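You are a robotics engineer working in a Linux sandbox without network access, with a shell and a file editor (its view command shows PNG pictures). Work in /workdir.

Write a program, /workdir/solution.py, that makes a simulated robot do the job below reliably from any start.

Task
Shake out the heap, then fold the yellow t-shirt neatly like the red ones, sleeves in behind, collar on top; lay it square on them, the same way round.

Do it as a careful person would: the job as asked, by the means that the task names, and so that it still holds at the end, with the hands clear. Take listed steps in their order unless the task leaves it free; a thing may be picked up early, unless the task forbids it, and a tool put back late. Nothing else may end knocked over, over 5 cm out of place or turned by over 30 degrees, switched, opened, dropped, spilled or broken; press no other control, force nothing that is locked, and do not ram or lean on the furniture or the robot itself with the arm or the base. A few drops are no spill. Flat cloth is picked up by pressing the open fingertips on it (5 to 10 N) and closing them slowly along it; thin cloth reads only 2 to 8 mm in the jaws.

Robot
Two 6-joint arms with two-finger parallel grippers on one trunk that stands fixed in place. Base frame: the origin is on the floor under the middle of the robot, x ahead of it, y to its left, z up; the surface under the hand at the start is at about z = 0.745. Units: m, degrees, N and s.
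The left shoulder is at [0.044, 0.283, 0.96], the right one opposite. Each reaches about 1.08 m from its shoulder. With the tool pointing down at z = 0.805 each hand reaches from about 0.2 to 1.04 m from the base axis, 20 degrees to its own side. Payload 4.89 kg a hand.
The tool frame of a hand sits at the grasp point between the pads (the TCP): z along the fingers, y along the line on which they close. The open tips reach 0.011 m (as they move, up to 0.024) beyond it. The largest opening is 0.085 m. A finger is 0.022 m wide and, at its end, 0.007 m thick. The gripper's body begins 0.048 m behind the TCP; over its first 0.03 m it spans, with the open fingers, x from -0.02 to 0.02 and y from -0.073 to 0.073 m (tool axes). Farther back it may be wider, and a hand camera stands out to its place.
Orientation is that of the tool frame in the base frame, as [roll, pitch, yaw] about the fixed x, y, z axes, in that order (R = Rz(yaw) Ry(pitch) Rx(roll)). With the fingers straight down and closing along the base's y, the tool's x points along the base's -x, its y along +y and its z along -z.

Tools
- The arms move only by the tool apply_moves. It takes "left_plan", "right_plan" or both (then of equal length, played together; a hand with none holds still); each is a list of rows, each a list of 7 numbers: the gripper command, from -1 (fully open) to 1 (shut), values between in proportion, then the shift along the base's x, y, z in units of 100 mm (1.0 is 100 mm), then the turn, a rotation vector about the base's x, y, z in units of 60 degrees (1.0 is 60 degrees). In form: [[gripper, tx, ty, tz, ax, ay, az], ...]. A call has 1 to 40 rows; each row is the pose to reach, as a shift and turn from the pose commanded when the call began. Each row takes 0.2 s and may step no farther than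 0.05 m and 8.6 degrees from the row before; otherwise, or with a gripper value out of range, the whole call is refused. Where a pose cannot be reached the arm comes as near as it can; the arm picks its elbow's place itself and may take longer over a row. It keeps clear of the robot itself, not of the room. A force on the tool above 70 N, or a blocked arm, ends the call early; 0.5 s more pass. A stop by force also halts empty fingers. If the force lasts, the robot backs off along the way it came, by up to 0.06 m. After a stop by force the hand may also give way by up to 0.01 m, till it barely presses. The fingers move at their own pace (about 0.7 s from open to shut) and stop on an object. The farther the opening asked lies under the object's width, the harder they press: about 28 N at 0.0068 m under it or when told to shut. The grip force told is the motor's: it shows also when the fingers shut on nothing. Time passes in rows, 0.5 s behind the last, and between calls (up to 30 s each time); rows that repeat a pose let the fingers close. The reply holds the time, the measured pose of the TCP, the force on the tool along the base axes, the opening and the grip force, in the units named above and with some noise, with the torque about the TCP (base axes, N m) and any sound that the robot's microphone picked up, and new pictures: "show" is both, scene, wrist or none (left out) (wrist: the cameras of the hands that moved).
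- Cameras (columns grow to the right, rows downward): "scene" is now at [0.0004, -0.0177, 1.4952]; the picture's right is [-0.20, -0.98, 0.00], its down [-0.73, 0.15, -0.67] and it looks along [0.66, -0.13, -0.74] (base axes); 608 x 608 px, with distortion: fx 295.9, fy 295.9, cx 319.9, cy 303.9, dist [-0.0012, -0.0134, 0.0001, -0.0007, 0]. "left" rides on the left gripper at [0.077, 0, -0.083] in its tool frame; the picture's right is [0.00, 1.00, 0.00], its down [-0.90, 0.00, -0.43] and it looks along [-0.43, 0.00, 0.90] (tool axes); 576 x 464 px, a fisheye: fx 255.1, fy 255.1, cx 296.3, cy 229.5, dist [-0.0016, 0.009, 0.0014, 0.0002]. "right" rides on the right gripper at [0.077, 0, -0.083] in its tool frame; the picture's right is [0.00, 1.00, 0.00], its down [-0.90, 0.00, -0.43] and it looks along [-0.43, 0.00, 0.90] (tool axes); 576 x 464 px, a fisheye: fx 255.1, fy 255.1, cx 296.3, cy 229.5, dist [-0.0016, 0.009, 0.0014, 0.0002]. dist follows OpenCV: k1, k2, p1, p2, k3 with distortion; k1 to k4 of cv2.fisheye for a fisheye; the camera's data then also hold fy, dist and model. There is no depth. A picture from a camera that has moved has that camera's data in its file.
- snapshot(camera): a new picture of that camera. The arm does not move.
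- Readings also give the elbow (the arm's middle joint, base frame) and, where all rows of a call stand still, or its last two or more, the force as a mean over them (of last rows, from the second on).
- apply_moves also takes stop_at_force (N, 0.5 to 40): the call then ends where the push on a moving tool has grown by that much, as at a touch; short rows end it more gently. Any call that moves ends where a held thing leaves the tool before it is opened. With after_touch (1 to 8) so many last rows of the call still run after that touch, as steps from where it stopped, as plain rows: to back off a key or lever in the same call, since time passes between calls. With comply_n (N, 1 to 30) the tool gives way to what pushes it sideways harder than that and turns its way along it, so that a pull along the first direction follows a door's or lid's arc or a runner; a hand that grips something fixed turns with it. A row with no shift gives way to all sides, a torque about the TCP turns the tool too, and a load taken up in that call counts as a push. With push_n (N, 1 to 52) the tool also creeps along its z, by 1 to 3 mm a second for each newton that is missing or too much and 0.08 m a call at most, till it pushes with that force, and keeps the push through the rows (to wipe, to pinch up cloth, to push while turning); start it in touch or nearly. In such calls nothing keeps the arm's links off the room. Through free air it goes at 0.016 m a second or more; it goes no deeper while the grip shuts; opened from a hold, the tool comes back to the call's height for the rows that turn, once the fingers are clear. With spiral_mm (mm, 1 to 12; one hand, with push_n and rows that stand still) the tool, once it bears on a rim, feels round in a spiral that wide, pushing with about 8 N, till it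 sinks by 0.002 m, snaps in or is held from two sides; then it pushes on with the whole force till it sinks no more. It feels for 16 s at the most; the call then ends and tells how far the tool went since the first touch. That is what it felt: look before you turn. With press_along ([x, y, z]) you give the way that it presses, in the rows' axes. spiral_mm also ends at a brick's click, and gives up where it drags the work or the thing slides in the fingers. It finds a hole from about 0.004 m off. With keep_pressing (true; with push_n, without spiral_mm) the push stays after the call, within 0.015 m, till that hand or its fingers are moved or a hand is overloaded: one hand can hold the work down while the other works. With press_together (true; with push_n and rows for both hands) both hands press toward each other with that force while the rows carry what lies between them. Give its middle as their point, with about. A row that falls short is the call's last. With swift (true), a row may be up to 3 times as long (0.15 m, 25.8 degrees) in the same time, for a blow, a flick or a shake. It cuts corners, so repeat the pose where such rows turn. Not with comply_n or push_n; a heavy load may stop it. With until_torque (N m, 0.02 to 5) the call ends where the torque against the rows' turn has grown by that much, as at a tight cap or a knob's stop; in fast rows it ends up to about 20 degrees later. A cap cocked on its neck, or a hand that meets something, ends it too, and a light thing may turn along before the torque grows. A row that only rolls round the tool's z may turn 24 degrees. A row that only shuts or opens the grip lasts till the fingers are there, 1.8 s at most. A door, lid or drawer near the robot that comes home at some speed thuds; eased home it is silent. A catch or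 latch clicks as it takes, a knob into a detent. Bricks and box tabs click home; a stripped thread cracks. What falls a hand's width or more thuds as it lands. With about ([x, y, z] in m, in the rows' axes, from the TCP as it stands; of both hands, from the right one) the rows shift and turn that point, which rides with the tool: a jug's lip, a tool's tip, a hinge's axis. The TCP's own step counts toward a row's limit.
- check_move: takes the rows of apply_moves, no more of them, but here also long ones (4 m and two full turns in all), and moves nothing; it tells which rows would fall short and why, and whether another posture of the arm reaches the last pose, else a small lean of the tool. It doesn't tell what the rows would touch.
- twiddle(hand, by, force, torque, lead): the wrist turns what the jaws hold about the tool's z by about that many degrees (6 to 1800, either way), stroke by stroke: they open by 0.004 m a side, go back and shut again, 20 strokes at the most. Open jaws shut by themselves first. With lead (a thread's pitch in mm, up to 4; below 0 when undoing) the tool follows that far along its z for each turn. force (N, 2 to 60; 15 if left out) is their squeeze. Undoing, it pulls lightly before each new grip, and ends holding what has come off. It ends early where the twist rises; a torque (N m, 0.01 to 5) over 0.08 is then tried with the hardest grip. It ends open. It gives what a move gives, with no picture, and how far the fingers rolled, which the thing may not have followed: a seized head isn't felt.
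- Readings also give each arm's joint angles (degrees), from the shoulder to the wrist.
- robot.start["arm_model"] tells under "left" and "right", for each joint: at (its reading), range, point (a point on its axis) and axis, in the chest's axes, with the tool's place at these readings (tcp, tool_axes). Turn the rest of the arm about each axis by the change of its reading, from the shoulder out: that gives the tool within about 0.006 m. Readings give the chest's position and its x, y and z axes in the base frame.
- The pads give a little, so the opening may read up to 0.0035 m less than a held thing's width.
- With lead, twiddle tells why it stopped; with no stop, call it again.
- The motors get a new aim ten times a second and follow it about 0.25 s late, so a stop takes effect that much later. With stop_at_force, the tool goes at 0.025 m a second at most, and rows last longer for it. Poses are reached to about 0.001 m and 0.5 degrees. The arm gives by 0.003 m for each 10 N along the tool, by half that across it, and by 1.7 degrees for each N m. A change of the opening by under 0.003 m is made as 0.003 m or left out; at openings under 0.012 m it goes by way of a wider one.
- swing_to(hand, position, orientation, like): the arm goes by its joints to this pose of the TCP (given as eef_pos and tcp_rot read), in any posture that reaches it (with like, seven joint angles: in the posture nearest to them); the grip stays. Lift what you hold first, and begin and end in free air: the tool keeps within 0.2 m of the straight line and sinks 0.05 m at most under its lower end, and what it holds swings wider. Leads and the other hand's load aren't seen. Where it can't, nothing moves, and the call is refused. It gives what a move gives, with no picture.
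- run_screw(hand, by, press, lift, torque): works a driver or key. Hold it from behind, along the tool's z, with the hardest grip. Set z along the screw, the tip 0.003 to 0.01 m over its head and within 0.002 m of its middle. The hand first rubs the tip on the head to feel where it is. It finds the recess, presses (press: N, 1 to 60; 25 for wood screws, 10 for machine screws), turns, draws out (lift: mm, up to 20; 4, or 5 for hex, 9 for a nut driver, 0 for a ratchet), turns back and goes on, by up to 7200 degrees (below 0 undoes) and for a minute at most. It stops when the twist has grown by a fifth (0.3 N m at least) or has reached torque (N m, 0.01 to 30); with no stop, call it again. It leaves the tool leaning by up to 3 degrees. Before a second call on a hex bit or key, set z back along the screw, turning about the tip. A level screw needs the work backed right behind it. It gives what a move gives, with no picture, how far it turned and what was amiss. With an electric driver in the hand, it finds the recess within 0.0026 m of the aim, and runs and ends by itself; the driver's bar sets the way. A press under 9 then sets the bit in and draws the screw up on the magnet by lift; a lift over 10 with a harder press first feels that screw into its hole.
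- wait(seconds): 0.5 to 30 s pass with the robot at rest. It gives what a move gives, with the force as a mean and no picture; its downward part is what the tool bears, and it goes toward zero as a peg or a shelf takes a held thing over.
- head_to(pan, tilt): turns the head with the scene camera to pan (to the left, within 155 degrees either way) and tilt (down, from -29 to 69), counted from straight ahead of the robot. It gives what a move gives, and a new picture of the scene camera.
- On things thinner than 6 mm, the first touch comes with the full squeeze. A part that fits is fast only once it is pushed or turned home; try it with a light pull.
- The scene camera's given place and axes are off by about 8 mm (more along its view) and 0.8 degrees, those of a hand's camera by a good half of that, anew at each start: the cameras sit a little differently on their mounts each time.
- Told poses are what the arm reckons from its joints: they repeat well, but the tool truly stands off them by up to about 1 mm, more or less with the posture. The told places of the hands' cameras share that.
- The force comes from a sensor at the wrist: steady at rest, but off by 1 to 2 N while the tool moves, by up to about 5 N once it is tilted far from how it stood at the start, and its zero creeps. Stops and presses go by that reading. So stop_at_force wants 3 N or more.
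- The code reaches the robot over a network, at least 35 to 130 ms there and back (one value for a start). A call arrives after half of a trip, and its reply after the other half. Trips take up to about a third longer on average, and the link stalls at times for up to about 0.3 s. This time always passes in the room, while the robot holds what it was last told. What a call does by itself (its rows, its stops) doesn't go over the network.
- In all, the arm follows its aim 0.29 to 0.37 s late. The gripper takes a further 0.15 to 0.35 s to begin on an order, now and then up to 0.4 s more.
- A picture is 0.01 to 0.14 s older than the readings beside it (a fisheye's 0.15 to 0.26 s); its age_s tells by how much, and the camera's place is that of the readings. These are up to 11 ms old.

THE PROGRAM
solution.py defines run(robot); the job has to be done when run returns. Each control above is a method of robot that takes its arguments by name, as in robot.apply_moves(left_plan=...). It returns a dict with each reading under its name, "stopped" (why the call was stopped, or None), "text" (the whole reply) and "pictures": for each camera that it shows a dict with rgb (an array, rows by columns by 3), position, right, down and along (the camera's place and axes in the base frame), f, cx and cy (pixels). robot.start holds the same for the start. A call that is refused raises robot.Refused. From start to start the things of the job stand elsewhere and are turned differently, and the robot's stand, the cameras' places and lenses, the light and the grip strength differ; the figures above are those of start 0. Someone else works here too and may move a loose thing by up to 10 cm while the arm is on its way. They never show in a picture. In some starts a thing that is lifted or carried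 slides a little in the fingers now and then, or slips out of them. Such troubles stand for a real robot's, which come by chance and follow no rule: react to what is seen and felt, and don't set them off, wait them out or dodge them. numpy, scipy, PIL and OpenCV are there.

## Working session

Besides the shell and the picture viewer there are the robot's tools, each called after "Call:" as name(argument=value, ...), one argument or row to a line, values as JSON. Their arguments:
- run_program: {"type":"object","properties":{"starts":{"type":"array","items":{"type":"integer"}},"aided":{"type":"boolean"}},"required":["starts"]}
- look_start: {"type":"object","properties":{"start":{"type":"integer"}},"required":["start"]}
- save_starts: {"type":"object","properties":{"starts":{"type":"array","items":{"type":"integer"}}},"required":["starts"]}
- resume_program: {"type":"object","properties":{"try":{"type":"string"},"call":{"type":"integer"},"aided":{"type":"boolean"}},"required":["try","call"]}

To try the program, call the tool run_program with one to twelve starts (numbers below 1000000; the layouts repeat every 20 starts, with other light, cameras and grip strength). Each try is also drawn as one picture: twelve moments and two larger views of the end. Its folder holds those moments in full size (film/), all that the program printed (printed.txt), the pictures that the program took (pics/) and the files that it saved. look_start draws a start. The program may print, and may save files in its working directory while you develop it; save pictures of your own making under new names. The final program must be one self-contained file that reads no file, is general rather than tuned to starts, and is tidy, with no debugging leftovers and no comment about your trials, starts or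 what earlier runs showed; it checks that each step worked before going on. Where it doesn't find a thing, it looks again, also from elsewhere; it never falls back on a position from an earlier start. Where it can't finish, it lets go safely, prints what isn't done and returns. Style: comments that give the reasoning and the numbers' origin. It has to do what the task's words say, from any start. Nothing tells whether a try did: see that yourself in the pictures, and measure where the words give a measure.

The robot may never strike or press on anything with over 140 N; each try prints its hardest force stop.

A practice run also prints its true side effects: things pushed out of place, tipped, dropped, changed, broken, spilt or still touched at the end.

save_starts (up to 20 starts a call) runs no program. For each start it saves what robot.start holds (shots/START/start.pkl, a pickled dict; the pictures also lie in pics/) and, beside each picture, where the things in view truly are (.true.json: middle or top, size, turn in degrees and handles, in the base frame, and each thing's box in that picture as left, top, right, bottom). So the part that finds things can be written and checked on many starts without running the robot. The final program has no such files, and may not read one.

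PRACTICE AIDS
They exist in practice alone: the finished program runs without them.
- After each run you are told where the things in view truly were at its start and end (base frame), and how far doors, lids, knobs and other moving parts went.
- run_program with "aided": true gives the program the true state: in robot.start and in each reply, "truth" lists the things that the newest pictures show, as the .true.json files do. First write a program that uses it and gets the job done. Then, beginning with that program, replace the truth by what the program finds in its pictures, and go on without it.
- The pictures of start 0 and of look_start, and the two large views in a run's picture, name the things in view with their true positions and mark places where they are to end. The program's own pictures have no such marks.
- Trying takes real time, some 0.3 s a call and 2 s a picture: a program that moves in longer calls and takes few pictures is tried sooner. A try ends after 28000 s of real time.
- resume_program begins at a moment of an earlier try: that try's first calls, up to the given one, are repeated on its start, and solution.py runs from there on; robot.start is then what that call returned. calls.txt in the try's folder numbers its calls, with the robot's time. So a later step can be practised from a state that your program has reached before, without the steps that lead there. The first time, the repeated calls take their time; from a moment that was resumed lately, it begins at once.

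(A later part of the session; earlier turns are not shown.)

```bash
cd /workdir && cat src/c_kin.py && cat src/d_move.py
```

```text
# --------------------------------------------------------------------------------- arm postures

# Link lengths and the arms' first axes, read off robot.start["arm_model"]; TIP is how far the
# shut fingertips reach beyond the TCP.
UPPER, FORE, OFFSET, WRIST, HAND, TIP = 0.425, 0.392, 0.134, 0.100, 0.242, 0.0235
ARM_BASE = {"left": np.array([0.06, 0.42, 0.96]), "right": np.array([0.06, -0.42, 0.96])}
# Balls that cover an arm: upper arm and elbow, forearm and wrist, gripper, then camera and fingers.
RADII = np.array([0.06] * 7 + [0.05] * 8 + [0.05, 0.045, 0.045, 0.04] + [0.025, 0.03, 0.03, 0.015])
UPPER_ARM, FROM_WRIST, BEFORE_FINGERS = slice(0, 5), slice(14, None), slice(0, -3)
TOO_STRAINED = 2.0         # each strain is 1 at a limit that still leaves about a centimetre


def tool(across, lean):
    """Fingers down and closing along `across`, then leaned to point toward `lean` (in degrees)."""
    y, lean = at(unit(across), 0), np.asarray(lean, float)
    upright = Rot.from_matrix(np.column_stack([np.cross(y, -Z), y, -Z]))
    return Rot.from_rotvec(np.stack([lean[..., 1], -lean[..., 0], 0 * lean[..., 0]], -1), degrees=True) * upright


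def ramp(x, easy, limit):
    return np.maximum(0, (x - easy) / (limit - easy))**2


def clear_of(*beyond):
    """The distance from a block, given the distances beyond its faces."""
    d = np.stack(beyond)
    return np.linalg.norm(np.maximum(d, 0), axis=0) + np.minimum(d.max(0), 0)


def posture(hand, tip, turns, table):
    """Strain, covering balls and last joint (degrees) of an arm, elbow up, for each tool orientation."""
    sign, base = (1.0 if hand == "right" else -1.0), ARM_BASE[hand]
    x, y, z = np.moveaxis(turns.as_matrix().reshape(-1, 3, 3), -1, 0)
    tcp = tip - TIP * z
    flange = tcp - HAND * z
    # Upper arm and forearm swing in one upright plane, which passes the flange at OFFSET.
    d = flange - base
    radius = np.hypot(d[:, 0], d[:, 1])
    bearing = np.arctan2(d[:, 1], d[:, 0]) - sign * np.arcsin(np.minimum(OFFSET / radius, 1))
    ahead = np.stack([np.cos(bearing), np.sin(bearing), 0 * bearing], -1)
    normal = np.cross(Z, ahead)
    link = np.cross(z, normal)
    bend = np.linalg.norm(link, axis=-1)          # 0 where the wrist is singular
    link /= bend[:, None] + 1e-9
    wrist = flange - WRIST * link
    out, rise = ((wrist - base) * ahead).sum(-1), wrist[:, 2] - base[2]
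    span = np.hypot(out, rise)
    fold = np.arccos(np.clip((span**2 - UPPER**2 - FORE**2) / (2 * UPPER * FORE), -1, 1))
    pitch = np.arctan2(out, rise) - np.arctan2(FORE * np.sin(fold), UPPER + FORE * np.cos(fold))
    elbow = base + UPPER * (np.sin(pitch)[:, None] * ahead + np.cos(pitch)[:, None] * Z)
    roll = np.degrees(np.arctan2(-(y * link).sum(-1), -(x * link).sum(-1)))

    def line(a, b, n):
        return [a + (b - a) * t for t in np.linspace(0, 1, n)]

    aside = sign * OFFSET * normal
    balls = np.stack(line(base + aside, elbow + aside, 6) + line(elbow, wrist - aside, 7)
                     + line(wrist - aside, wrist + 0.15 * aside, 3)[1:] + line(flange - 0.02 * z, tcp - 0.08 * z, 4)
                     + [tcp + 0.077 * x - 0.083 * z, tcp - 0.05 * z + 0.04 * y, tcp - 0.05 * z - 0.04 * y, tcp], 1)
    u, v = np.moveaxis(table.uv(balls), -1, 0)
    bx, by, bz = np.moveaxis(balls, -1, 0)

    def gap(distances, part=slice(None)):
        return (distances - RADII)[:, part].min(-1)

    own = np.linalg.norm(balls[:, FROM_WRIST, None] - balls[:, None, UPPER_ARM], axis=-1).min((1, 2))
    strains = [
        ramp(span, 0.775, 0.812), ramp(span, 0.25, 0.17), ramp(radius, 0.23, 0.16), ramp(out, 0.08, 0.0),
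        ramp(bend, 0.55, 0.25), ramp(abs(roll), 130, 168), ramp(own, 0.19, 0.145),
        # The robot's own mounting plate and the post of its head.
        ramp(gap(clear_of(bx - 0.135, bz - 0.81), FROM_WRIST), 0.05, 0.018),
        ramp(gap(clear_of(bx, abs(by) - 0.03), FROM_WRIST), 0.08, 0.04),
        # The furniture round the table, measured from its corner in the pictures: the wall shelf
        # behind its left end, the rack in front of its right end, the wall, and the top itself.
        ramp(gap(clear_of(0.46 - u, v + 0.01, 1.04 - bz)), 0.05, 0.01),
        ramp(gap(clear_of(u, 0.91 - v, bz - 1.32)), 0.05, 0.01),
        ramp(gap(0.8 - u), 0.08, 0.02),
        ramp(gap(bz - min(tip[2], PILE_TOP), BEFORE_FINGERS), 0.025, 0.003)]
    posture.terms = dict(zip("span fold axis back wrist roll own plate head shelf rack wall top".split(), strains))  #dbg
    return sum(strains), balls, roll


def crowding(a, b):
    """The strain between each of one arm's postures and each of the other's."""
    gaps = np.linalg.norm(a[:, None, :, None] - b[None, :, None, :], axis=-1) - RADII[:, None] - RADII
    return ramp(gaps.min((2, 3)), 0.06, 0.015)


class Goal:
    """A place for the fingertips, the line on which they close and their opening (None: as it is).

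    The tool leans as told unless that strains the arm; `give` (degrees) says how readily it departs
    from that. With `level` it departs only about the closing line, so that both tips still touch.
    """

    def __init__(self, p, across, width=None, lean=(0, 0), level=False, give=50):
        self.p, self.across, self.width = np.array(p, float), unit(across), width
        self.lean, self.level, self.give = np.asarray(lean, float), level, give

    def leans(self):
        if self.level:
            return self.lean + np.arange(-40, 41, 5.0)[:, None] * side(self.across)
        rings = [(0, 1), (8, 8), (16, 8), (25, 12), (35, 12), (47, 16), (60, 16)]
        return np.array([self.lean] + [r * heading(2 * np.pi * k / n) for r, n in rings for k in range(n)])


def best_leans(goals, table, standing, before):
    """Leans for the goals {hand: Goal}, their strain, and the lesser cost of leaning otherwise than
    wished or than `before`. `standing` lists the balls of an arm that holds still."""
    options = {}
    for hand, goal in goals.items():
        leans = goal.leans()
        strain, balls, _ = posture(hand, goal.p, tool(goal.across, leans), table)
        strain += sum(crowding(balls, other)[:, 0] for other in standing)
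        cost = 0.4 * (np.linalg.norm(leans - goal.lean, axis=1) / goal.give)**2
        if hand in before:
            cost += 0.2 * (np.linalg.norm(leans - before[hand].lean, axis=1) / 50)**2
        keep = np.argsort(strain + cost)[:30]
        options[hand] = leans[keep], strain[keep], cost[keep], balls[keep]
    if len(options) == 1:
        (hand, (leans, strain, cost, _)), = options.items()
        return {hand: leans[0]}, strain[0], cost[0]
    leans, strain, cost, balls = zip(options["left"], options["right"])
    strain = strain[0][:, None] + strain[1] + crowding(*balls)
    cost = cost[0][:, None] + cost[1]
    i, j = np.unravel_index(np.argmin(strain + cost), strain.shape)
    return {"left": leans[0][i], "right": leans[1][j]}, strain[i, j], cost[i, j]


# ---------------------------------------------------------------------------------------- moving

SHUT, OPEN = 0.0, 0.085
EMPTY = 0.001              # shut jaws read under this; the thinnest pinch of cloth reads 0.002


class Arms:
    """Moves the fingertips through goals, and watches that they get there and keep the cloth."""

    def __init__(self, robot):
        self.robot, self.reply, self.table = robot, robot.start, None
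        self.aim = {h: self.measured(h) for h in HANDS}
        self.width = {h: self.reply[h + "_gripper_width"] for h in HANDS}
        self.holding = set()

    def measured(self, hand):
        return np.array(self.reply[hand + "_eef_pos"]), Rot.from_euler("xyz", self.reply[hand + "_tcp_rot"], degrees=True)

    def now(self, hand):
        """The pose last commanded, as a Goal."""
        tcp, turn = self.aim[hand]
        z = turn.apply(Z)
        lean = unit(z[:2]) * np.degrees(np.arccos(np.clip(-z[2], -1, 1)))
        upright = Rot.from_rotvec([-lean[1], lean[0], 0], degrees=True) * turn
        return Goal(tcp + TIP * z, upright.apply([0, 1, 0])[:2], None, lean)

    def moved(self, hand, shift, width=None):
        now = self.now(hand)
        return Goal(now.p + shift, now.across, width, now.lean, give=20)

    def lift_force(self, hand):
        return self.reply[hand + "_wrist_force"][2]

    def has_cloth(self, hand):
        return self.reply[hand + "_gripper_width"] > EMPTY

    def send(self, rows, **options):
        """Plays rows {hand: [(TCP, orientation, opening)]}, at most 40 to a call."""
        for first in range(0, len(next(iter(rows.values()))), 40):
            part = {h: rows[h][first:first + 40] for h in rows}
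            plans = {h + "_plan": [[float(np.clip(1 - 2 * width / OPEN, -1, 1)), *((tcp - self.aim[h][0]) * 10).tolist(),
                                    *((turn * self.aim[h][1].inv()).as_rotvec(degrees=True) / 60).tolist()]
                                   for tcp, turn, width in part[h]] for h in part}
            try:
                self.reply = self.robot.apply_moves(**plans, **options)
            except self.robot.Refused as refusal:
                raise Setback(f"a move was refused: {refusal}")
            stopped, short = self.reply["stopped"], False
            for h in part:
                tcp, turn, self.width[h] = part[h][-1]
                reached = self.measured(h)
                off = dist(tcp, reached[0]) > 0.015 or (reached[1] * turn.inv()).magnitude() > 0.1
                self.aim[h] = reached if stopped or off else (tcp, turn)
                short |= off
            dbg_move(self, part, short)  #dbg
            lost = {h for h in self.holding if not self.has_cloth(h)}
            if lost:
                self.holding -= lost
                raise Setback("the cloth slipped out of the fingers")
            if stopped and "as much as was asked" in stopped:       # the touch that was felt for
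                return
            if stopped or short:
                raise Setback(stopped or "an arm fell short of its pose")

    def run(self, keys, step=0.045, **options):
        """Goes in straight lines through keys [{hand: Goal}], leaning just as they say."""
        hands = list(keys[0])
        rows, width, before = {h: [] for h in hands}, dict(self.width), {h: self.now(h) for h in hands}
        for key in keys:
            yaw = {h: angle(before[h].across, key[h].across) for h in hands}
            # A row may step 0.05 m and 8.6 degrees.
            n = int(np.ceil(max(max(1, dist(key[h].p, before[h].p) / step,
                                    (abs(np.degrees(yaw[h])) + dist(key[h].lean, before[h].lean)) / 8) for h in hands)))
            for h in hands:
                a, b = before[h], key[h]
                width[h] = width[h] if b.width is None else b.width
                for t in np.arange(1, n + 1) / n:
                    turn = tool(turned(a.across, t * yaw[h]), a.lean + t * (b.lean - a.lean))
                    rows[h].append((a.p + t * (b.p - a.p) - TIP * turn.apply(Z), turn, width[h]))
            before = key
        self.send(rows, **options)

    def yaw_between(self, hand, a, b):
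        """The turn from goal a to goal b, taken the way round that the last joint's range allows."""
        rolls = [posture(hand, g.p, tool(g.across, g.lean), self.table)[2][0] for g in (a, b)]
        yaw = angle(a.across, b.across)
        return yaw + 2 * np.pi * np.round((np.radians(rolls[1] - rolls[0]) - yaw) / (2 * np.pi))

    def weigh(self, steps):
        """For steps [{hand: Goal}] on their own: the keys, the worst strain and the mean cost."""
        keys, strains, costs = [], [], []
        for goals in steps:
            leans, strain, cost = best_leans(goals, self.table, [], keys[-1] if keys else {})
            keys.append({h: Goal(g.p, g.across, g.width, leans[h]) for h, g in goals.items()})
            strains.append(strain)
            costs.append(strain + cost)
        return keys, max(strains), np.mean(costs)

    def go(self, steps, **options):
        """Goes through the steps, choosing the leans anew every 0.12 m or 50 degrees on the way."""
        hands = list(steps[0])
        standing = [posture(h, self.now(h).p, self.aim[h][1], self.table)[1] for h in HANDS if h not in hands]
        keys = [{h: self.now(h) for h in hands}]
        worst = 0  #dbg
        for goals in steps:
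            before = keys[-1]
            yaw = {h: self.yaw_between(h, before[h], goals[h]) for h in hands}
            n = 1 + int(max(max(dist(goals[h].p, before[h].p) / 0.12, abs(yaw[h]) / 0.9) for h in hands))
            last = best_leans(goals, self.table, standing, {})[0] if n > 1 else None
            between = [{h: Goal(a.p + t * (goals[h].p - a.p), turned(a.across, t * yaw[h]), goals[h].width,
                                a.lean + t * (last[h] - a.lean)) for h, a in before.items()} for t in np.arange(1, n) / n]
            for part in between + [goals]:
                leans = best_leans(part, self.table, standing, keys[-1])[0]
                worst = max(worst, dbg_strain(self, part, leans, standing))  #dbg
                keys.append({h: Goal(g.p, g.across, g.width, leans[h]) for h, g in part.items()})
        if worst > 0.6: note("   strain", float(worst), len(keys), dbg_terms(self, keys[1:]))  #dbg
        self.run(keys[1:], **options)

    def shift(self, shifts, width=None, **options):
        self.run([{h: self.moved(h, d, width) for h, d in shifts.items()}], **options)

    def rising(self, hands, z):
        """The step, if one is needed, that takes the hands straight up to z."""
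        lacking = {h: max(0, z - self.now(h).p[2]) for h in hands}
        return [{h: self.moved(h, lacking[h] * Z) for h in hands}] if max(lacking.values()) > 0.02 else []

    def release(self, hands, opening=0.03):
        self.holding -= set(hands)
        self.shift({h: 0 * Z for h in hands}, opening)

    def shake(self, hands, stroke):
        """Two swift strokes to and fro; each turning pose is repeated so that it isn't cut."""
        self.send({h: [(self.aim[h][0] + k * at(stroke, 0), self.aim[h][1], SHUT) for k in (1, 1, 0, 0, 1, 1, 0, 0, 0)]
                   for h in hands}, swift=True)
```

```bash
cd /workdir && cat old/src2/job.py
```

```text
import itertools
HOVER = 0.075

class Grasp:
    def __init__(s, p, axis, opening, edges=(), tip=None, z=TOP, press=6.0, tilt=(0, 0)):
        s.p, s.across, s.opening, s.edges, s.tip, s.z, s.press, s.tilt = np.array(p, float), unit(axis), opening, edges, tip, z, press, tilt
    def flipped(s, k):
        return Grasp(s.p, k * s.across, s.opening, s.edges, s.tip, s.z, s.press, s.tilt)
    def goal(s, dz=0.0):
        return Goal(at(s.p, s.z + dz), s.across, s.opening, s.tilt, level=True, give=35)

class Job:
    def __init__(s, robot):
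        s.robot, s.arms = robot, Arms(robot)

    def survey(s):
        cams = list(s.robot.start["pictures"].values())
        w = View(s.robot.start["pictures"]["scene"], [0.65, -0.1], 0.7, 0.004, TOP + 0.03)
        heap = w.xy[w.shirt()].mean(0)
        s.T, q = find_table(cams, heap); s.arms.table = s.T
        note("table", s.T.o, np.degrees(s.T.angle), q)
        return heap

    def rise(s, hands, z):
        A = s.arms
        return [{h: Goal(at(A.pos(h), max(z, A.pos(h)[2])), A.across(h), None, A.lean(h)) for h in hands}] if any(A.pos(h)[2] < z - 0.02 for h in hands) else []

    def overview(s, centre=None, name="look", z=TOP + 0.003):
        A, T = s.arms, s.T
        c = T.at(0.23, 0.25) if centre is None else centre
        A.go(s.rise(HANDS, 0.84) + [{"left": Goal(at(T.at(0.15, -0.12), 1.05), -T.v, 0.085), "right": Goal(at(c, 1.12), -T.v, 0.085, give=15)}], show="wrist")
        w = View(A.last["pictures"]["right"], c, 0.42, 0.002, z, T.u); m = w.shirt()
        dbg_truth(A, name); dbg_view(name, w)
        return w, m

    def aim(s, g, cam):
        """correct a grasp from the hand's own close view"""
        w = View(cam, g.p, 0.09, 0.001, g.z + 0.004); m = closed(opened(w.yellow, 2), 3)
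        p = g.p.copy()
        if g.tip is not None:
            d, inset, depth = g.tip; q = w.xy - g.p
            near = largest(m & (abs(q @ side(d)) < 0.05) & (abs(q @ d - inset) < 0.045))
            if not near.any(): raise Setback("the cloth is not where it was")
            p = end_of(w.xy[near], d, depth) - inset * d
        for i, (d, inset) in enumerate(g.edges):
            back = sum((-0.015 * e for e, _ in g.edges[i + 1:]), np.zeros(2))
            run = np.arange(-0.035, 0.04, 0.001) + inset
            line = w.value(m, p + back + run[:, None, None] * d + np.linspace(-0.008, 0.008, 7)[:, None] * side(d)).mean(1)
            if line.max() < 0.5 or line[-4:].mean() > 0.5:
                dbg_view("aimfail", w, m, [g.p]); raise Setback("the cloth is not where it was")
            p += d * (run[np.nonzero(line > 0.5)[0][-1]] - inset)
        dbg_view("aim", w, m, [g.p, p]); note("  aim", p - g.p)
        return p

    def choose(s, options, then):
        """the grasps, each either way round, with which the pinch and what follows are easiest"""
        best = None
        for grasps in options:
            for signs in itertools.product((1, -1), repeat=len(grasps)):
                trial = {h: g.flipped(k) for (h, g), k in zip(grasps.items(), signs)}
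                keys, worst, cost = s.arms.plan([{h: g.goal(dz) for h, g in trial.items()} for dz in (HOVER, 0)] + then(trial), trial=True)
                cost += worst + 0.03 * sum(abs(s.arms.turn(h, s.arms.now(h), keys[0][h])) for h in trial)
                if best is None or cost < best[0]: best = (cost, worst, trial, keys)
        note("  choice", best[0], best[1], dbg_terms(s.arms, best[3]))
        return best[2]

    def pinch(s, options, then=lambda grasps: []):
        A = s.arms; grasps = s.choose(options, then); hands = list(grasps)
        key = A.plan([{h: g.goal() for h, g in grasps.items()}], trial=True)[0][0]
        A.go(s.rise(hands, TOP + HOVER) + [{h: Goal(g.p + HOVER * Z, g.across, g.width, g.lean, give=20) for h, g in key.items()}], show="wrist")
        free = {h: A.force(h)[2] for h in hands}
        for h, g in grasps.items():
            g.p = s.aim(g, A.last["pictures"][h])
        corner = {h: abs(np.sin(np.radians([key[h].lean @ side(g.across), key[h].lean @ g.across]))) @ [0.009, g.opening / 2 + 0.005] for h, g in grasps.items()}
        A.run([{h: Goal(at(g.p, g.z + corner[h] + dz), g.across, None, key[h].lean) for h, g in grasps.items()} for dz in (0.03, 0.008, 0.0005)])
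        for _ in range(3):
            miss = {h: grasps[h].press - (A.force(h)[2] - free[h]) for h in hands}
            if all(abs(e) < 3 for e in miss.values()): break
            A.shift({h: -Z * np.clip(e * 0.0004, -0.005, 0.003) for h, e in miss.items()})
        A.shift({h: 0 * Z for h in hands}, SHUT, show="wrist" if V("pics") else "none")
        for h in hands:
            A.holding[h] = A.last[h + "_gripper_width"] > 0.0012
            grasps[h].lean = key[h].lean
        if not all(A.holding[h] for h in hands):
            raise Setback("a pinch caught no cloth")
        return grasps

    def release(s, hands, opening=0.03):
        A = s.arms
        for h in hands: A.holding[h] = False
        A.shift({h: 0 * Z for h in hands}, opening)

    def shake(s, hands, d, swing=0.1):
        A = s.arms
        moves = [-swing * k * at(d, 0.0) for k in (1, 1, 0, 0, 1, 1, 0, 0, 0)]
        A.send({h: [(A.aim[h][0] + m, A.aim[h][1], SHUT) for m in moves] for h in hands}, swift=True)

    def pair(s, mid, along, gap, z, across, dz=0.0):
        """goals for both hands, `gap` apart on a line along which the right hand lies"""
        return {h: Goal(at(mid + k * along * gap / 2, z + (dz if k > 0 else 0)), across[h]) for h, k in (("left", -1), ("right", 1))}

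    def tauten(s, most):
        A = s.arms; d = A.pos("right") - A.pos("left"); more = (most - np.linalg.norm(d)) / 2
        A.shift({"left": -unit(d) * more, "right": unit(d) * more}, stop_at_force=3.5)
        if A.last["stopped"]: A.shift({"left": unit(d) * 0.007, "right": -unit(d) * 0.007})
        return dist(A.pos("right"), A.pos("left"))

    def spread(s, gap, hang=0.34):
        A, T = s.arms, s.T
        across = {h: A.across(h) for h in HANDS}
        g = lambda u, z, gap, dz=0: s.pair(T.at(u, 0.22), T.v, gap, z, across, dz)
        A.go([g(0.27, TOP + 0.2, min(gap, dist(A.pos("left"), A.pos("right"))) - 0.04), g(0.28, TOP + hang + 0.06, gap - 0.05)])
        gap = s.tauten(gap + 0.03); note("gap", gap)
        s.shake(HANDS, T.u)
        A.go([g(0.38, TOP + hang + 0.02, gap), g(0.16, TOP + 0.11, gap), g(0.11, TOP + 0.032, gap, 0.03)])

    def unfold(s, w, m):
        A, T = s.arms, s.T
        tip, d = find_tip(w, m)
        s.pinch([{"right": Grasp(tip - 0.018 * d, side(d), 0.05, tip=(d, 0.018, 0.025), z=TOP + 0.002)}])
        a = A.across("right")
        A.go([{"right": Goal(at(A.pos("right"), 0.88), a)}, {"right": Goal(at(T.at(0.25, 0.2), 1.08), a)}, {"right": Goal(at(T.at(0.25, 0.18), 1.315), a)}])
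        s.shake(["right"], T.u, 0.08)
        A.go([{"right": Goal(at(T.at(0.25, 0.11), 1.275), a)}, {"right": Goal(at(T.at(0.25, 0.45), 1.025), a)}])
        A.go([{"left": Goal(at(T.at(0.25, 0.08), 0.93), T.u, 0.085)}], show="wrist")
        w = View(A.last["pictures"]["left"], T.at(0.25, 0.15), 0.22, 0.002, TOP + 0.004); m = w.shirt()
        tip = end_of(w.xy[m], -T.v, 0.008); dbg_view("dangle", w, m, [tip]); dbg_truth(A, "dangle")
        s.pinch([{"left": Grasp(tip + 0.014 * T.v, T.u, 0.036, tip=(-T.v, 0.014, 0.008))}])
        s.spread(0.49)
        line = A.pos("left")[:2], A.pos("right")[:2]
        s.release(["left"])
        A.go(s.rise(["left"], 0.86) + [{"left": Goal(at(T.at(0.25, 0.12), 1.03), -T.v, 0.085)}], show="wrist")
        w = View(A.last["pictures"]["left"], T.at(0.25, 0.2), 0.36, 0.002, TOP + 0.004); m = w.shirt()
        dbg_truth(A, "spread"); dbg_view("spread", w, m)
        if find_hem(w, m) is not None:
            s.release(["right"]); return
        P = w.xy[m]; out = (P - line[0]) @ T.u
        d = unit(T.u - 0.5 * T.v); far = P[out > out.max() - 0.06]
        tip = end_of(far, d)
        s.pinch([{"left": Grasp(tip - 0.02 * d, side(d), 0.045, tip=(d, 0.02, 0.02))}])
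        s.spread(0.45)
        s.release(HANDS)

    def lay_steps(s, grasps, hem_u, mid_v):
        T = s.T; a, b = grasps["left"], grasps["right"]; d = unit(b.p - a.p)
        gap = dist(a.p, b.p) - 0.015
        across = {h: T.v * np.sign(g.across @ d) for h, g in grasps.items()}
        g = lambda u, z: s.pair(T.at(u, mid_v), T.v, gap, z, across)
        near = max(hem_u - 0.47, (0.24 - T.at(0, mid_v)[0]) / T.u[0])
        return [s.pair((a.p + b.p) / 2 - 0.02 * side(d), d, gap, TOP + 0.08, {h: g.across for h, g in grasps.items()}), g(0.25, TOP + 0.28), g(0.22, TOP + 0.535),
                g(near, TOP + 0.505), g(near, TOP + 0.475), g(hem_u - 0.035, TOP + 0.037), g(hem_u, TOP + 0.007)]

    def lay_flat(s, hem):
        A, T = s.arms, s.T
        a, b, n = hem
        if (b - a) @ T.v < 0: a, b = b, a
        d = unit(b - a); op = 0.035; ins = op / 2 - 0.003
        then = lambda grasps: s.lay_steps(grasps, 0.485, 0.23)
        grasps = s.pinch([{h: Grasp(c + ins * k * d + 0.012 * n, d, op, edges=[(-k * d, ins), (-n, 0.012)]) for h, c, k in (("left", a, 1), ("right", b, -1))}], then)
        steps = then(grasps)
        A.go(steps[:3]); s.shake(HANDS, T.u); A.go(steps[3:])
        s.release(HANDS)

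    def fit_flat(s, w, m):
        hem = find_hem(w, m)
        if hem is None: raise Setback("no hem")
        a, b, n = hem; F = Frame((a + b) / 2, n); P = w.outline(m); q = F.xy(P)
        sides = [fit_line(P[(k * q[:, 0] > 0.12) & (q[:, 1] > 0.04) & (q[:, 1] < 0.24)]) for k in (1, -1)]
        up = unit(sum(d * np.sign(d @ n) for _, d in sides))
        F = Frame(meet(((sides[0][0] + sides[1][0]) / 2, up), (a, unit(b - a))), up); q = F.xy(P)
        F.length = q[:, 1].max(); F.width = abs((sides[0][0] - sides[1][0]) @ F.left)
        note("flat", F.o, F.up, F.length, F.width)
        return F

    def side_steps(s, F, k, grasps):
        steps = []
        for a in np.radians([30, 60, 90, 120, 150, 180]):
            step = {}
            for h, g in grasps.items():
                x, y = F.xy(g.p); line = V("half") + (V("halfs") if y > 0.2 else 0)
                r = k * x - g.opening / 2 - line; t = a / np.pi
                step[h] = Goal(at(F.at(k * (line + r * np.cos(a) + 0.006 * t), y), TOP + 0.002 + 0.012 * t + 0.8 * r * np.sin(a)), g.across)
            steps.append(step)
        return steps

    def side_grasps(s, F, k, q):
        out = k * F.left; x, y = k * q[:, 0], q[:, 1]
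        ys = V("sleeve_y"); xs = x[abs(y - ys) < 0.008].max()
        xh = np.median(x[(x > 0.1) & (y > 0.02) & (y < 0.05)])
        yh = np.median(y[(x > xh - 0.04) & (x < xh - 0.015) & (y < 0.03)]) + 0.02
        op = V("open"); ins = op / 2 - 0.003
        spots = [Grasp(F.at(k * (xs - ins), ys), out, op, edges=[(out, ins)]), Grasp(F.at(k * (xh - ins), yh), out, op, edges=[(out, ins)])]
        return [dict(zip(HANDS, spots)), dict(zip(HANDS, spots[::-1]))]

    def fold_side(s, F, k, w, m):
        A = s.arms; then = lambda grasps: s.side_steps(F, k, grasps)
        grasps = s.pinch(s.side_grasps(F, k, F.xy(w.outline(m))), then)
        A.go(then(grasps), step=0.03)
        s.release(HANDS, 0.02)
        A.shift({h: at(-k * F.left * V("sweep"), -0.002) for h in HANDS})

    def fit_strip(s, w, m, F):
        P = w.outline(m); q = F.xy(P); L = q[:, 1].max()
        sides = [fit_line(P[(k * q[:, 0] > 0.05) & (q[:, 1] > 0.03) & (q[:, 1] < L - 0.06)]) for k in (1, -1)]
        up = unit(sum(d * np.sign(d @ F.up) for _, d in sides))
        hem = fit_line(P[(abs(q[:, 0]) < 0.085) & (q[:, 1] < 0.04)])
        G = Frame(meet(((sides[0][0] + sides[1][0]) / 2, up), hem), up); q = G.xy(P)
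        G.length = q[:, 1].max()
        G.widths = np.array([np.ptp(q[abs(q[:, 1] - y) < 0.01, 0]) for y in np.linspace(0.025, G.length - 0.06, 6)])
        note("strip", G.o, G.up, G.length, G.widths)
        return G

    def end_grasps(s, F, q, end, op, z, tilt=0):
        """both corners of the end of a strip that lies toward end * F.up"""
        spots = []; d = end * F.up
        for k in (1, -1):
            x, y = k * q[:, 0], end * q[:, 1]; out = k * F.left; top = y.max()
            xe = np.median(x[(x > 0.05) & (y > top - 0.09) & (y < top - 0.05)]) - 0.018
            ye = y[abs(x - xe) < 0.006].max(); ins = op / 2 + (V('in2') if end > 0 else -0.003)
            spots.append(Grasp(F.at(k * xe, end * (ye - ins)), d, op, edges=[(out, 0.018), (d, ins)], z=z, tilt=-d * tilt))
        return [dict(zip(HANDS, spots)), dict(zip(HANDS, spots[::-1]))]

    def half_steps(s, G, grasps, pull):
        """collar end up (which pulls the strip `pull` nearer), over, and down on the hem"""
        steps = []
        for a in np.radians([20, 45, 70, 90, 110, 135, 160, 180]):
            step = {}
            for h, g in grasps.items():
                x, y = G.xy(g.p); t = a / np.pi
                y0, y1 = y - g.opening / 2 + pull, g.opening + V("in2") - V("over") + pull; r = (y0 - y1) / 2
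                up = 0.7 * r * np.sin(a)
                yt = y1 + r * (1 + np.cos(a))
                if yt > y + 0.3 * pull:
                    up, yt = up + 1.2 * (yt - y - 0.3 * pull), y + 0.3 * pull
                step[h] = Goal(at(G.at(x, yt), TOP + 0.004 + 0.016 * t + up), g.across)
            steps.append(step)
        return steps

    def fold_half(s, G, w, m):
        A = s.arms; options = s.end_grasps(G, G.xy(w.outline(m)), 1, V("open2"), TOP + 0.001)
        pulls = (0, 0.05, 0.1, 0.15)
        grasps = s.pinch(options, lambda grasps: s.half_steps(G, grasps, 0.1)[3:])
        costs = [sum(A.plan(s.half_steps(G, grasps, pull), trial=True)[1:]) + 2 * pull for pull in pulls]
        pull = pulls[np.argmin(costs)] if V("pull") is None else V("pull"); note("  pull", pull, np.array(costs))
        steps = s.half_steps(G, grasps, pull)
        A.go(steps[:6], step=0.035, show="both")
        shift = {}
        for h, g in grasps.items():
            end = steps[-1][h].p[:2]; ins = g.opening + V("in2") - V("over")
            shift[h] = s.aim(Grasp(end, G.up, 0, edges=[(-G.up, ins)]), A.last["pictures"][h]) - end
        for step in steps[6:]:
            for h in HANDS: step[h].p[:2] += shift[h]
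        A.go(steps[6:], step=0.03, show="wrist" if V("pics") else "none")
        s.release(HANDS, 0.022)
        A.shift({h: at(-G.up * 0.04, 0.0) for h in HANDS})
        return G.at(0, pull + 0.11)

    def fit_packet(s, w, m, up):
        P = w.outline(m); best = None
        for a in np.radians(np.arange(-25, 25.1, 0.5)) + np.arctan2(up[1], up[0]):
            q = Frame([0, 0], heading(a)).xy(P); lo, hi = np.percentile(q, 8, axis=0), np.percentile(q, 92, axis=0)
            e = np.minimum(np.minimum(abs(q - lo), abs(q - hi)).min(1), 0.012).mean()
            if best is None or e < best[0]: best = (e, a, lo, hi, q.min(0), q.max(0))
        _, a, lo, hi, least, most = best
        F = Frame([0, 0], heading(a)); F = Frame(F.at(*(lo + hi) / 2), F.up); F.size = hi - lo; F.out = np.r_[lo - least, most - hi]
        note("packet", F.o, np.degrees(a), F.size, "out", F.out)
        return F

    def look_pile(s, centre, name, z=PILE_TOP - 0.006):
        A, T = s.arms, s.T
        A.go(s.rise(HANDS, 0.9) + [{"left": Goal(at(T.at(0.15, 0.05), 1.0), -T.v, 0.085), "right": Goal(at(centre + 0.04 * T.u, 1.06), -T.v, 0.085, give=15)}], show="wrist")
        w = View(A.last["pictures"]["right"], centre, 0.3, 0.001, z, T.u); dbg_truth(A, name); dbg_view(name, w)
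        return w

    def carry_steps(s, K, P, grasps):
        L = K.size[1]; op = V("open3"); hang = L - op + 0.008
        def both(F, y, z):
            return {h: Goal(at(F.at(K.xy(g.p)[0], y), z), F.up * np.sign(g.across @ K.up), None, getattr(g, "lean", (0, 0))) for h, g in grasps.items()}
        y0 = -L / 2 + op / 2; far = P.size[1] / 2 + V("far"); end = -P.size[1] / 2 + V("back")
        return [both(K, y0 + 0.02, TOP + 0.07), both(K, y0 + 0.1, TOP + hang - 0.03), both(K, y0 + 0.15, PILE_TOP + hang + 0.02),
                both(P, far, PILE_TOP + hang + 0.02), both(P, far - 0.005, PILE_TOP + hang - 0.005), both(P, far - 0.06, PILE_TOP + hang - 0.06),
                both(P, end + 0.04, PILE_TOP + 0.065), both(P, end, PILE_TOP + 0.014)]

    def stage(s, K, P, grasps):
        """the place nearest to the pile where both hands can lay the packet down"""
        way = turned(P.left, np.clip(angle(P.left, BASE["left"][:2] - P.at(0.09, 0.13)), 0, np.radians(V("phi"))))
        for off in np.arange(V("aside"), 0.45, 0.015):
            S = Frame(P.o + off * way, P.up); S.size = P.size
            if s.arms.plan(s.carry_steps(K, S, grasps)[3::2], trial=True)[1] < 0.7: break
        return S

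    def carry(s, K, P, w, m):
        A = s.arms; options = s.end_grasps(K, K.xy(w.outline(m)), -1, V("open3"), TOP + 0.002, V("tilt3"))[:1]
        S = min((s.stage(K, P, {h: g.flipped(k) for (h, g), k in zip(options[0].items(), ks)}) for ks in ((1, 1), (1, -1), (-1, 1), (-1, -1))), key=lambda S: dist(S.o, P.o))
        note("  stage", P.xy(S.o))
        then = lambda grasps: s.carry_steps(K, S, grasps)
        grasps = s.pinch(options, then); steps = then(grasps)
        A.go(steps[:4], step=0.035, show="both")
        A.go(steps[4:], step=0.025, show="both")
        s.release(HANDS, 0.025)
        A.go([{h: Goal(A.pos(h) + at(-P.up * 0.03, 0.012), A.across(h), None, A.lean(h), give=20) for h in HANDS}])
        return S

    def drag(s, K, P):
        A = s.arms; op = V("open4"); ins = op / 2 - 0.006
        D = K.xy(P.o); i = np.argmax(abs(D)); out = (K.left, K.up)[i] * np.sign(D[i]); far = abs(D[i])
        turn = angle(K.up, P.up)
        drift = np.clip((P.o - K.o) @ side(out), -0.25 * far, 0.25 * far)
        off = np.clip((drift * (K.size[i] / 2 - ins) - turn * 0.0088) / far, -0.04, 0.04)
        hitch = K.o + out * (K.size[i] / 2 - ins) + side(out) * off
        z = PILE_TOP if (abs(P.xy(hitch + out * op / 2)) < P.size / 2).all() else TOP
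        g = s.pinch([{"right": Grasp(hitch, out, op, edges=[(out, ins)], z=z + 0.003, press=V("press4"), tilt=-out * V("tilt"))}])["right"]
        end = K.o + (far - V("tuck")) * out + drift * side(out) + turned(g.p - K.o, turn)
        note("  drag", D, np.degrees(turn), drift, off)
        G = lambda t, dz: {"right": Goal(at(g.p + t * (end - g.p), PILE_TOP + dz), turned(g.across, t * turn), None, g.lean)}
        A.go([G(0, 0.015), G(0.2, V("lift4"))], step=V("step4"), show="wrist")
        A.go([G(0.75, V("lift4"))], step=V("step4"), show="both")
        A.go([G(1, V("low4"))], step=V("step4"), show="wrist")
        s.release(["right"], 0.03)
        A.shift({"right": at(turned(out, turn) * 0.035, 0.008)})

    def pat(s, K):
        A = s.arms
        for y in (0.05, 0.015, -0.02, -0.06):
            G = lambda z: {"right": Goal(at(K.at(0, y), z), -K.left, 0.06)}
            A.go([G(PILE_TOP + 0.06), G(PILE_TOP + 0.035)])
            A.run([G(PILE_TOP + 0.005)], stop_at_force=8)
            A.run([G(PILE_TOP + 0.06)])

    def run(s):
        heap = s.survey(); T = s.T
        w, m = s.overview(heap + 0.1 * T.v - 0.05 * T.u, "heap", TOP + 0.02)
        for _ in range(3):
            s.unfold(w, m)
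            w, m = s.overview(name="hem"); hem = find_hem(w, m)
            if hem is not None: break
        s.lay_flat(hem)
        w, m = s.overview(name="flat"); F = s.fit_flat(w, m)
        first = 1 if F.left @ s.T.v > 0 else -1
        s.fold_side(F, first, w, m)
        w, m = s.overview(name="side1")
        s.fold_side(F, -first, w, m)
        w, m = s.overview(name="side2"); G = s.fit_strip(w, m, F)
        c = s.fold_half(G, w, m)
        P = find_pile(View(w.cam, s.T.at(0.25, 0.62), 0.3, 0.002, PILE_TOP - 0.006))
        P = find_pile(s.look_pile(P.o, "pile")); note("pile", P.o, P.up, P.size)
        w, m = s.overview(c + 0.03 * s.T.u, name="half", z=TOP + 0.01); K = s.fit_packet(w, m, -G.up)
        S = s.carry(K, P, w, m)
        w = s.look_pile(S.o, "laid", PILE_TOP + 0.015); K = s.fit_packet(w, w.shirt(), P.up)
        for _ in range(2):
            if dist(K.o, P.o) < 0.02: break
            s.drag(K, P)
            w = s.look_pile(P.o, "end", PILE_TOP + 0.015); K = s.fit_packet(w, w.shirt(), P.up)
        if V("pat"):
            s.pat(K); w = s.look_pile(P.o, "pat", PILE_TOP + 0.015); K = s.fit_packet(w, w.shirt(), P.up)
        s.arms.go([{"right": Goal(at(P.at(-0.02, -0.19), PILE_TOP + 0.07), -T.v, 0.085, 45 * T.u, give=15)}], show="both")

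def run(robot):
    job = Job(robot)
    try:
        job.run()
    except Setback as e:
        print("setback:", e); note("SETBACK", e); job.arms.snap("scene")
```

```bash
cd /workdir && cat old/src2/dbg.py old/src2/var.py; echo ------; cat old/src2/exp.py; echo -----; cat dry.py t1.py last.py mont.py; echo ----; cat old/src2/find.py; ls runs | head -100; ls runs/015_start25 runs/015_start25/pics
```

```text
import os, re
T0 = time.time()
START = int(re.findall(r"start(\d+)", os.getcwd())[-1]) if "start" in os.getcwd() else -1
LOG = open("log.txt", "w") if START >= 0 else None
NPIC = [0]
def note(*a):
    print(*[np.round(x, 3).tolist() if isinstance(x, (np.ndarray, float)) else x for x in a], file=LOG, flush=True)
def dbg_move(s, rows, short):
    L = s.last; s.calls = getattr(s, "calls", 0) + 1
    note("   mv t=%.1f r=%.0f" % (L["clock"], time.time() - T0), len(next(iter(rows.values()))), *[(h[0], L[h + "_eef_pos"], np.round(s.lean(h)).astype(int).tolist(), L[h + "_wrist_force"], L[h + "_gripper_width"]) for h in rows], L["stopped"] or "", "SHORT" if short else "", *["RED %s" % t["centre"][:2] for t in L.get("truth") or [] if "red" in t["name"] and t["centre"][2] > 0.77])
    if short and not L["stopped"]: note(L["text"])
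def dbg_terms(s, keys):
    out = {}
    for n, key in enumerate(keys):
        b = {}
        for h, g in key.items():
            R = tool(g.across, g.lean); b[h] = posture(h, g.p, R, s.table)[1]
            for k, v in posture(h, g.p, R, s.table, True).items():
                if v[0] > out.get(h[0] + k, (0.3,))[0]: out[h[0] + k] = (round(float(v[0]), 1), n)
        if len(b) == 2:
            c = crowding(*b.values())[0, 0]
            if c > out.get("crowd", (0.3,))[0]: out["crowd"] = (round(float(c), 1), n)
    return out
def dbg_plan(s, keys, worst):
    if worst > 0.6: note("   strain", float(worst), len(keys), dbg_terms(s, keys))
def dbg_view(name, w, mask=None, pts=(), lines=()):
    im = w.rgb[..., ::-1].copy()
    if mask is not None: cv2.drawContours(im, cv2.findContours(mask.astype(np.uint8), cv2.RETR_LIST, 1)[0], -1, (255, 0, 255), 1)
    for p in pts: cv2.circle(im, tuple(w.pixel(p).round().astype(int).tolist()), 3, (0, 0, 255), 1)
    for l in lines: cv2.polylines(im, [w.pixel(np.array(l)).round().astype(np.int32)], True, (255, 0, 0), 1)
    NPIC[0] += 1
    if LOG: cv2.imwrite("d%02d_%s.png" % (NPIC[0], name), im)
def dbg_truth(s, tag):
    for t in s.last.get("truth") or []:
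        if "yellow" in t["name"]: note("TRUTH", tag, "open", t["lies_open"], "top", t["top_z"], t["own_corners"], t["neck"], "box", t["corners"])
DEF = dict(pics=1, sleeve_y=0.38, open=0.035, half=0.103, halfs=0.005, sweep=0.04, open2=0.04, in2=0.0, over=-0.008, pull=None, open3=0.04, tilt3=0, far=0.01, back=0.028, aside=0.0, phi=40,
           open4=0.05, tilt=12, press4=5, tuck=0.004, lift4=0.035, low4=0.018, step4=0.015, pat=0)
VARS = {
 25: dict(pat=1, halfs=0.0), 27: dict(aside=0.12, phi=0, lift4=0.06), 26: dict(aside=0.12, phi=0, step4=0.04), 20: dict(pat=1, in2=0.004), 31: dict(aside=0.12, phi=0, lift4=0.035, low4=0.028, open4=0.04), 33: dict(pat=1, halfs=0.0, open2=0.045),
 34: dict(aside=0.27, phi=0, lift4=0.07, open4=0.06), 39: dict(aside=0.12, phi=0, tilt=0), 22: dict(phi=80), 24: dict(phi=80), 37: dict(phi=0), 35: dict(phi=45),
}
def V(k):
    return VARS.get(START, {}).get(k, DEF[k])
------

import pickle
def run(robot):
    s = Job(robot); A = s.arms; s.survey()
    out = []
    if START == 32:
      for h, sg in (("left", 1), ("right", -1)):
        for y in (0.15, 0.0, -0.15):
            for z in (0.78, 0.9, 1.05, 1.27):
                for ac, lean in (((0, 1), (0, 0)), ((1, 0), (0, 0)), ((1, 0), (20, 0)), ((1, 0), (45, 0)), ((1, 0), (0, -35)), ((1, 0), (-25, 0))):
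                    if h == "right" and (z != 0.78 or y < -0.1): continue
                    lean = np.array(lean) * [1, sg]
                    R = tool(facing(h, np.array([0.4, sg * y]), np.array(ac)), lean)
                    xs = np.arange(0.42, 0.035, -0.01)
                    rows = [[-0.0, *((np.array([x, sg * y, z]) - A.aim[h][0]) * 10).tolist(), *((R * A.aim[h][1].inv()).as_rotvec(degrees=True) / 60).tolist()] for x in xs]
                    r = robot.check_move(**{h + "_plan": rows})
                    out.append((h, sg * y, z, R.as_quat(), ac, lean, xs, r["text"]))
      pickle.dump(out, open("probe.pkl", "wb"))
    robot.head_to(pan=-65, tilt=40); robot.head_to(pan=-100, tilt=40); robot.head_to(pan=40, tilt=25)
    p = s.T.at(0.05, 0.7)
    A.go([{"right": Goal(at(p, 1.2), s.T.u, 0.085)}], show="wrist")
-----
from lib import *
import lib, pickle, sys
Ls=pickle.load(open('layouts.pkl','rb')); Ls[16]=Ls[18]
class R: pass
def rect(x0,x1,y0,y1):
    xs=np.arange(x0,x1,0.002); ys=np.arange(y0,y1,0.002)
    return np.vstack([np.c_[xs,0*xs+y0],np.c_[xs,0*xs+y1],np.c_[0*ys+x0,ys],np.c_[0*ys+x1,ys]])
LOGS=[]
lib.note=lambda *a: LOGS.append(a)
def job(l):
    r=R(); r.start=pickle.load(open(f'shots/{l}/start.pkl','rb')); s=Job(r); s.T=s.arms.table=Table(Ls[l]['o'],Ls[l]['a']); return s
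def rep(tag): a=LOGS[-1]; print('   ',tag,round(a[2],1),a[3]) if a[2]>0.6 else None
if __name__=='__main__':
  for l in map(int,sys.argv[1:]):
    s=job(l); T=s.T; print(l,T.o.round(2)); t0=time.time()
    s.choose([{"left":Grasp(T.at(0.39,0.07),T.v,.035),"right":Grasp(T.at(0.39,0.39),T.v,.035)}],lambda g:s.lay_steps(g,0.485,0.23)); rep('lay')
    F=Frame(T.at(0.495,0.23),-T.u); q=np.vstack([rect(-.177,.177,0,.47),rect(-.22,.22,.3,.42)])
    for k in (1,-1):
        s.choose(s.side_grasps(F,k,q),lambda g:s.side_steps(F,k,g)); rep('side%d'%k)
    g=s.choose(s.end_grasps(F,rect(-.107,.107,0,.465),1,.035,TOP),lambda g:s.half_steps(F,g,0.1)[3:]); rep('half')
    res=[s.arms.plan(s.half_steps(F,g,p),trial=True) for p in (0,.05,.1,.15)]; k=np.argmin([r[1]+r[2]+0.1*i for i,r in enumerate(res)])
    print('    pull',k*.05,[round(float(r[1]),1) for r in res],dbg_terms(s.arms,res[k][0]))
    K=Frame(T.at(0.495-k*.05-0.11,0.23),T.u); K.size=np.array([.215,.24]); P=Frame(*Ls[l]['pile']); P.size=np.array([.215,.244])
    o=s.end_grasps(K,rect(-.107,.107,-.12,.12),-1,.04,TOP)[:1]
    S=min((s.stage(K,P,{h:g.flipped(k) for (h,g),k in zip(o[0].items(),ks)}) for ks in ((1,1),(1,-1),(-1,1),(-1,-1))),key=lambda S:dist(S.o,P.o))
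    s.choose(o,lambda g:s.carry_steps(K,S,g)); print('    stage',P.xy(S.o).round(3),'t',round(time.time()-t0,1)); rep('carry')
from lib import *
import glob, json, geo
def load(p):
    c=json.load(open(p[:-4]+'.json')); c['rgb']=cv2.imread(p)[...,::-1].copy()
    for k in ('position','right','down','along'): c[k]=np.array(c[k])
    return c
if __name__=='__main__':
  for d in sorted(glob.glob('runs/008_*')):
    out=[]
    for p in sorted(glob.glob(d+'/pics/*_left.png')+glob.glob(d+'/pics/*_right.png')):
        c=load(p)
        if c['position'][2]<1.08: continue
        w=View(c,c['position'][:2],0.5,0.002); m=w.shirt()
        if not m.any(): continue
        h=find_hem(w,m)
        out.append((p.split('/')[-1][:5], None if h is None else round(dist(h[0],h[1]),3)))
    print(d,out)
import sys,glob,cv2
from mont import mont
def pics(run,names,crop,pick=-1):
    ims=[];L=[]
    for d in sorted(glob.glob(f'runs/{run}_start*')):
        fs=sorted(f for n in names.split(',') for f in glob.glob(f'{d}/d*_{n}.png'))
        if not fs: continue
        f=fs[pick]; im=cv2.imread(f); n=im.shape[0]; c=int(n*(1-crop)/2); ims.append(im[c:n-c,c:n-c]); L.append(f.split('start')[1][:-4])
    return ims,L
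if __name__=='__main__':
    ims,L=pics(sys.argv[1],sys.argv[2],float(sys.argv[3]) if len(sys.argv)>3 else 0.6,int(sys.argv[4]) if len(sys.argv)>4 else -1)
    mont(ims,4,'v/a.jpg',(380,380),L)
import sys, glob, cv2, numpy as np
def mont(ims, cols, out, size=None, labels=None):
    T=[]
    if size is None: size=(max(i.shape[1] for i in ims), max(i.shape[0] for i in ims))
    for k,im in enumerate(ims):
        s=min(size[0]/im.shape[1], size[1]/im.shape[0])
        im=cv2.resize(im,None,fx=s,fy=s,interpolation=cv2.INTER_AREA if s<1 else cv2.INTER_CUBIC)
        t=np.zeros((size[1],size[0],3),np.uint8); t[:im.shape[0],:im.shape[1]]=im[:size[1],:size[0]]
        if labels: cv2.putText(t,labels[k],(3,16),0,0.5,(0,0,0),3); cv2.putText(t,labels[k],(3,16),0,0.5,(255,255,255),1)
        T.append(t)
    while len(T)%cols: T.append(np.zeros_like(T[0]))
    cv2.imwrite(out,np.vstack([np.hstack(T[i:i+cols]) for i in range(0,len(T),cols)]),[cv2.IMWRITE_JPEG_QUALITY,88])
if __name__=='__main__':
    cols=int(sys.argv[1]); w=int(sys.argv[2]); fs=[f for f in sys.argv[3:] if __import__("os").path.exists(f)]
    ims=[cv2.imread(f) for f in fs]
    h=int(w*max(i.shape[0]/i.shape[1] for i in ims))
    mont(ims,cols,'v/a.jpg',(w,h),[f.replace('runs/','').replace('start','s').replace('/pics','')[:-4] for f in fs])
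----
def find_tip(w, m):
    """the part of the outline that stands out farthest from the bulk"""
    depth = ndi.distance_transform_edt(m)
    core = opened(m, 0.62 * depth.max())
    out, (r, c) = ndi.distance_transform_edt(~core, return_indices=True)
    out = out * m
    n, lab = cv2.connectedComponents((out > 0.45 * out.max()).astype(np.uint8))
    part = lab == 1 + np.argmax([(out[lab == k] ** 2).sum() for k in range(1, n)])
    d = unit((w.xy[part] - w.xy[r[part], c[part]]).mean(0))
    return end_of(w.xy[part], d), d

def end_of(P, d, depth=0.025):
    a = P @ d; near = P[a > a.max() - depth]
    return d * a.max() + side(d) * (near @ side(d)).mean()

def fit_line(P):
    keep = np.ones(len(P), bool)
    for tol in (0.012, 0.006, 0.004):
        c = P[keep].mean(0); d = np.linalg.svd(P[keep] - c, full_matrices=False)[2][0]
        e = np.abs((P - c) @ side(d)); keep = e < max(tol, np.median(e))
    return c, d

def meet(a, b):
    return a[0] + a[1] * ((b[0] - a[0]) @ side(b[1])) / (a[1] @ side(b[1]))

def find_hem(w, m):
    """two square corners with a straight edge of the hem's width between: (corner, corner, inward) or None"""
    P = w.outline(opened(m, 0.004 / w.res))
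    poly = cv2.approxPolyDP(P.astype(np.float32), 0.016, True)[:, 0].astype(float)
    best, found = 0.0, None
    for i in range(len(poly)):
        for j in range(i):
            a, b = poly[i], poly[j]; L = dist(a, b)
            if not 0.29 < L < 0.39: continue
            d = (b - a) / L; n = side(d)
            if w.value(m, np.array([(a + b) / 2 + 0.05 * n]))[0] < 0.5: n = -n
            g = lambda xs, ys: w.value(m, a + xs[:, None, None] * d + ys[None, :, None] * n).mean()
            across, deep = np.linspace(0.02, L - 0.02, 20), np.linspace(0.02, 0.18, 12)
            q = min(g(across, deep), 1 - g(across, np.array([-0.022, -0.035])), 1 - g(np.array([-0.03]), deep), 1 - g(np.array([L + 0.03]), deep),
                    g(across[:2], deep), g(across[-2:], deep))
            if q > max(best, 0.9):
                x, y = (P - a) @ d, (P - a) @ n
                hem = fit_line(P[(x > 0.03) & (x < L - 0.03) & (abs(y) < 0.03)])
                sides = [P[(abs(x - e) < 0.04) & (y > 0.02) & (y < 0.15)] for e in (0, L)]
                if min(map(len, sides)) < 10: continue
                best, found = q, (meet(hem, fit_line(sides[0])), meet(hem, fit_line(sides[1])), side(hem[1]) * np.sign(side(hem[1]) @ n))
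    return found

class Frame:
    """origin, `up` toward the collar, and `left` of it"""
    def __init__(s, o, up):
        s.o, s.up = np.asarray(o, float), unit(up); s.left = side(s.up)
    def at(s, x, y):
        return s.o + x * s.left + y * s.up
    def xy(s, P):
        return np.stack([(P - s.o) @ s.left, (P - s.o) @ s.up], -1)

def find_pile(w):
    m = largest(opened(w.red | (w.blue & grown(w.red, 0.01 / w.res)), 0.004 / w.res))
    if not 0.035 < w.area(m) < 0.075: return None
    spot = w.blue & m
    if w.area(spot) < 0.001: return None
    P = w.outline(m); rough = unit(w.xy[m].mean(0) - w.xy[spot].mean(0))
    best = None
    for a in np.radians(np.arange(-30, 30.1, 0.5)) + np.arctan2(rough[1], rough[0]):
        q = Frame([0, 0], heading(a)).xy(P); lo, hi = np.percentile(q, 3, axis=0), np.percentile(q, 97, axis=0)
        e = np.minimum(np.minimum(abs(q - lo), abs(q - hi)).min(1), 0.012).mean()
        if best is None or e < best[0]: best = (e, a, lo, hi)
    _, a, lo, hi = best
    F = Frame([0, 0], heading(a)); F = Frame(F.at(*(lo + hi) / 2), F.up); F.size = hi - lo
    return F
002_start0
003_start0
003_start4
003_start5
003_start6
003_start7
003_start8
004_start14
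004_start5
004_start7
005_start5
006_start5
007_start5
008_start20
008_start22
008_start24
008_start25
008_start26
008_start27
008_start31
008_start33
008_start34
008_start35
008_start36
008_start39
009_start20
009_start22
009_start24
009_start25
009_start26
009_start27
009_start31
009_start33
009_start34
009_start35
009_start36
009_start39
010_start33
011_start33
012_start33
013_start29
013_start30
013_start32
014_start20
014_start22
014_start24
014_start25
014_start26
014_start27
014_start31
014_start33
014_start34
014_start35
014_start37
014_start39
015_start20
015_start22
015_start24
015_start25
015_start26
015_start27
015_start31
015_start33
015_start34
015_start35
015_start37
015_start39
runs/015_start25:
calls.txt
d01_heap.png
d02_aim.png
d03_dangle.png
d04_aim.png
d05_spread.png
d06_hem.png
d07_aim.png
d08_aim.png
d09_flat.png
d10_aim.png
d11_aim.png
d12_side1.png
d13_aim.png
d14_aim.png
d15_side2.png
d16_aim.png
d17_aim.png
d18_aim.png
d19_aim.png
d20_pile.png
d21_half.png
d22_aim.png
d23_aim.png
d24_laid.png
d25_pat.png
film
film.png
log.txt
pics
printed.txt
solution.py

runs/015_start25/pics:
000_left.json
000_left.png
000_right.json
000_right.png
000_scene.json
000_scene.png
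001_left.json
001_left.png
001_right.json
001_right.png
002_right.json
002_right.png
007_right.json
007_right.png
013_left.json
013_left.png
015_left.json
015_left.png
017_left.json
017_left.png
027_left.json
027_left.png
029_left.json
029_left.png
029_right.json
029_right.png
031_left.json
031_left.png
031_right.json
031_right.png
035_left.json
035_left.png
035_right.json
035_right.png
043_left.json
043_left.png
043_right.json
043_right.png
044_left.json
044_left.png
044_right.json
044_right.png
048_left.json
048_left.png
048_right.json
048_right.png
053_left.json
053_left.png
053_right.json
053_right.png
055_left.json
055_left.png
055_right.json
055_right.png
059_left.json
059_left.png
059_right.json
059_right.png
064_left.json
064_left.png
064_right.json
064_right.png
066_left.json
066_left.png
066_right.json
066_right.png
069_left.json
069_left.png
069_right.json
069_right.png
071_left.json
071_left.png
071_right.json
071_right.png
071_scene.json
071_scene.png
072_left.json
072_left.png
072_right.json
072_right.png
075_left.json
075_left.png
075_right.json
075_right.png
077_left.json
077_left.png
077_right.json
077_right.png
078_left.json
078_left.png
078_right.json
078_right.png
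081_left.json
081_left.png
081_right.json
081_right.png
082_left.json
082_left.png
082_right.json
082_right.png
082_scene.json
082_scene.png
083_left.json
083_left.png
083_right.json
083_right.png
083_scene.json
083_scene.png
086_left.json
086_left.png
086_right.json
086_right.png
101_left.json
101_left.png
101_right.json
101_right.png
103_right.json
103_right.png
103_scene.json
103_scene.png
```

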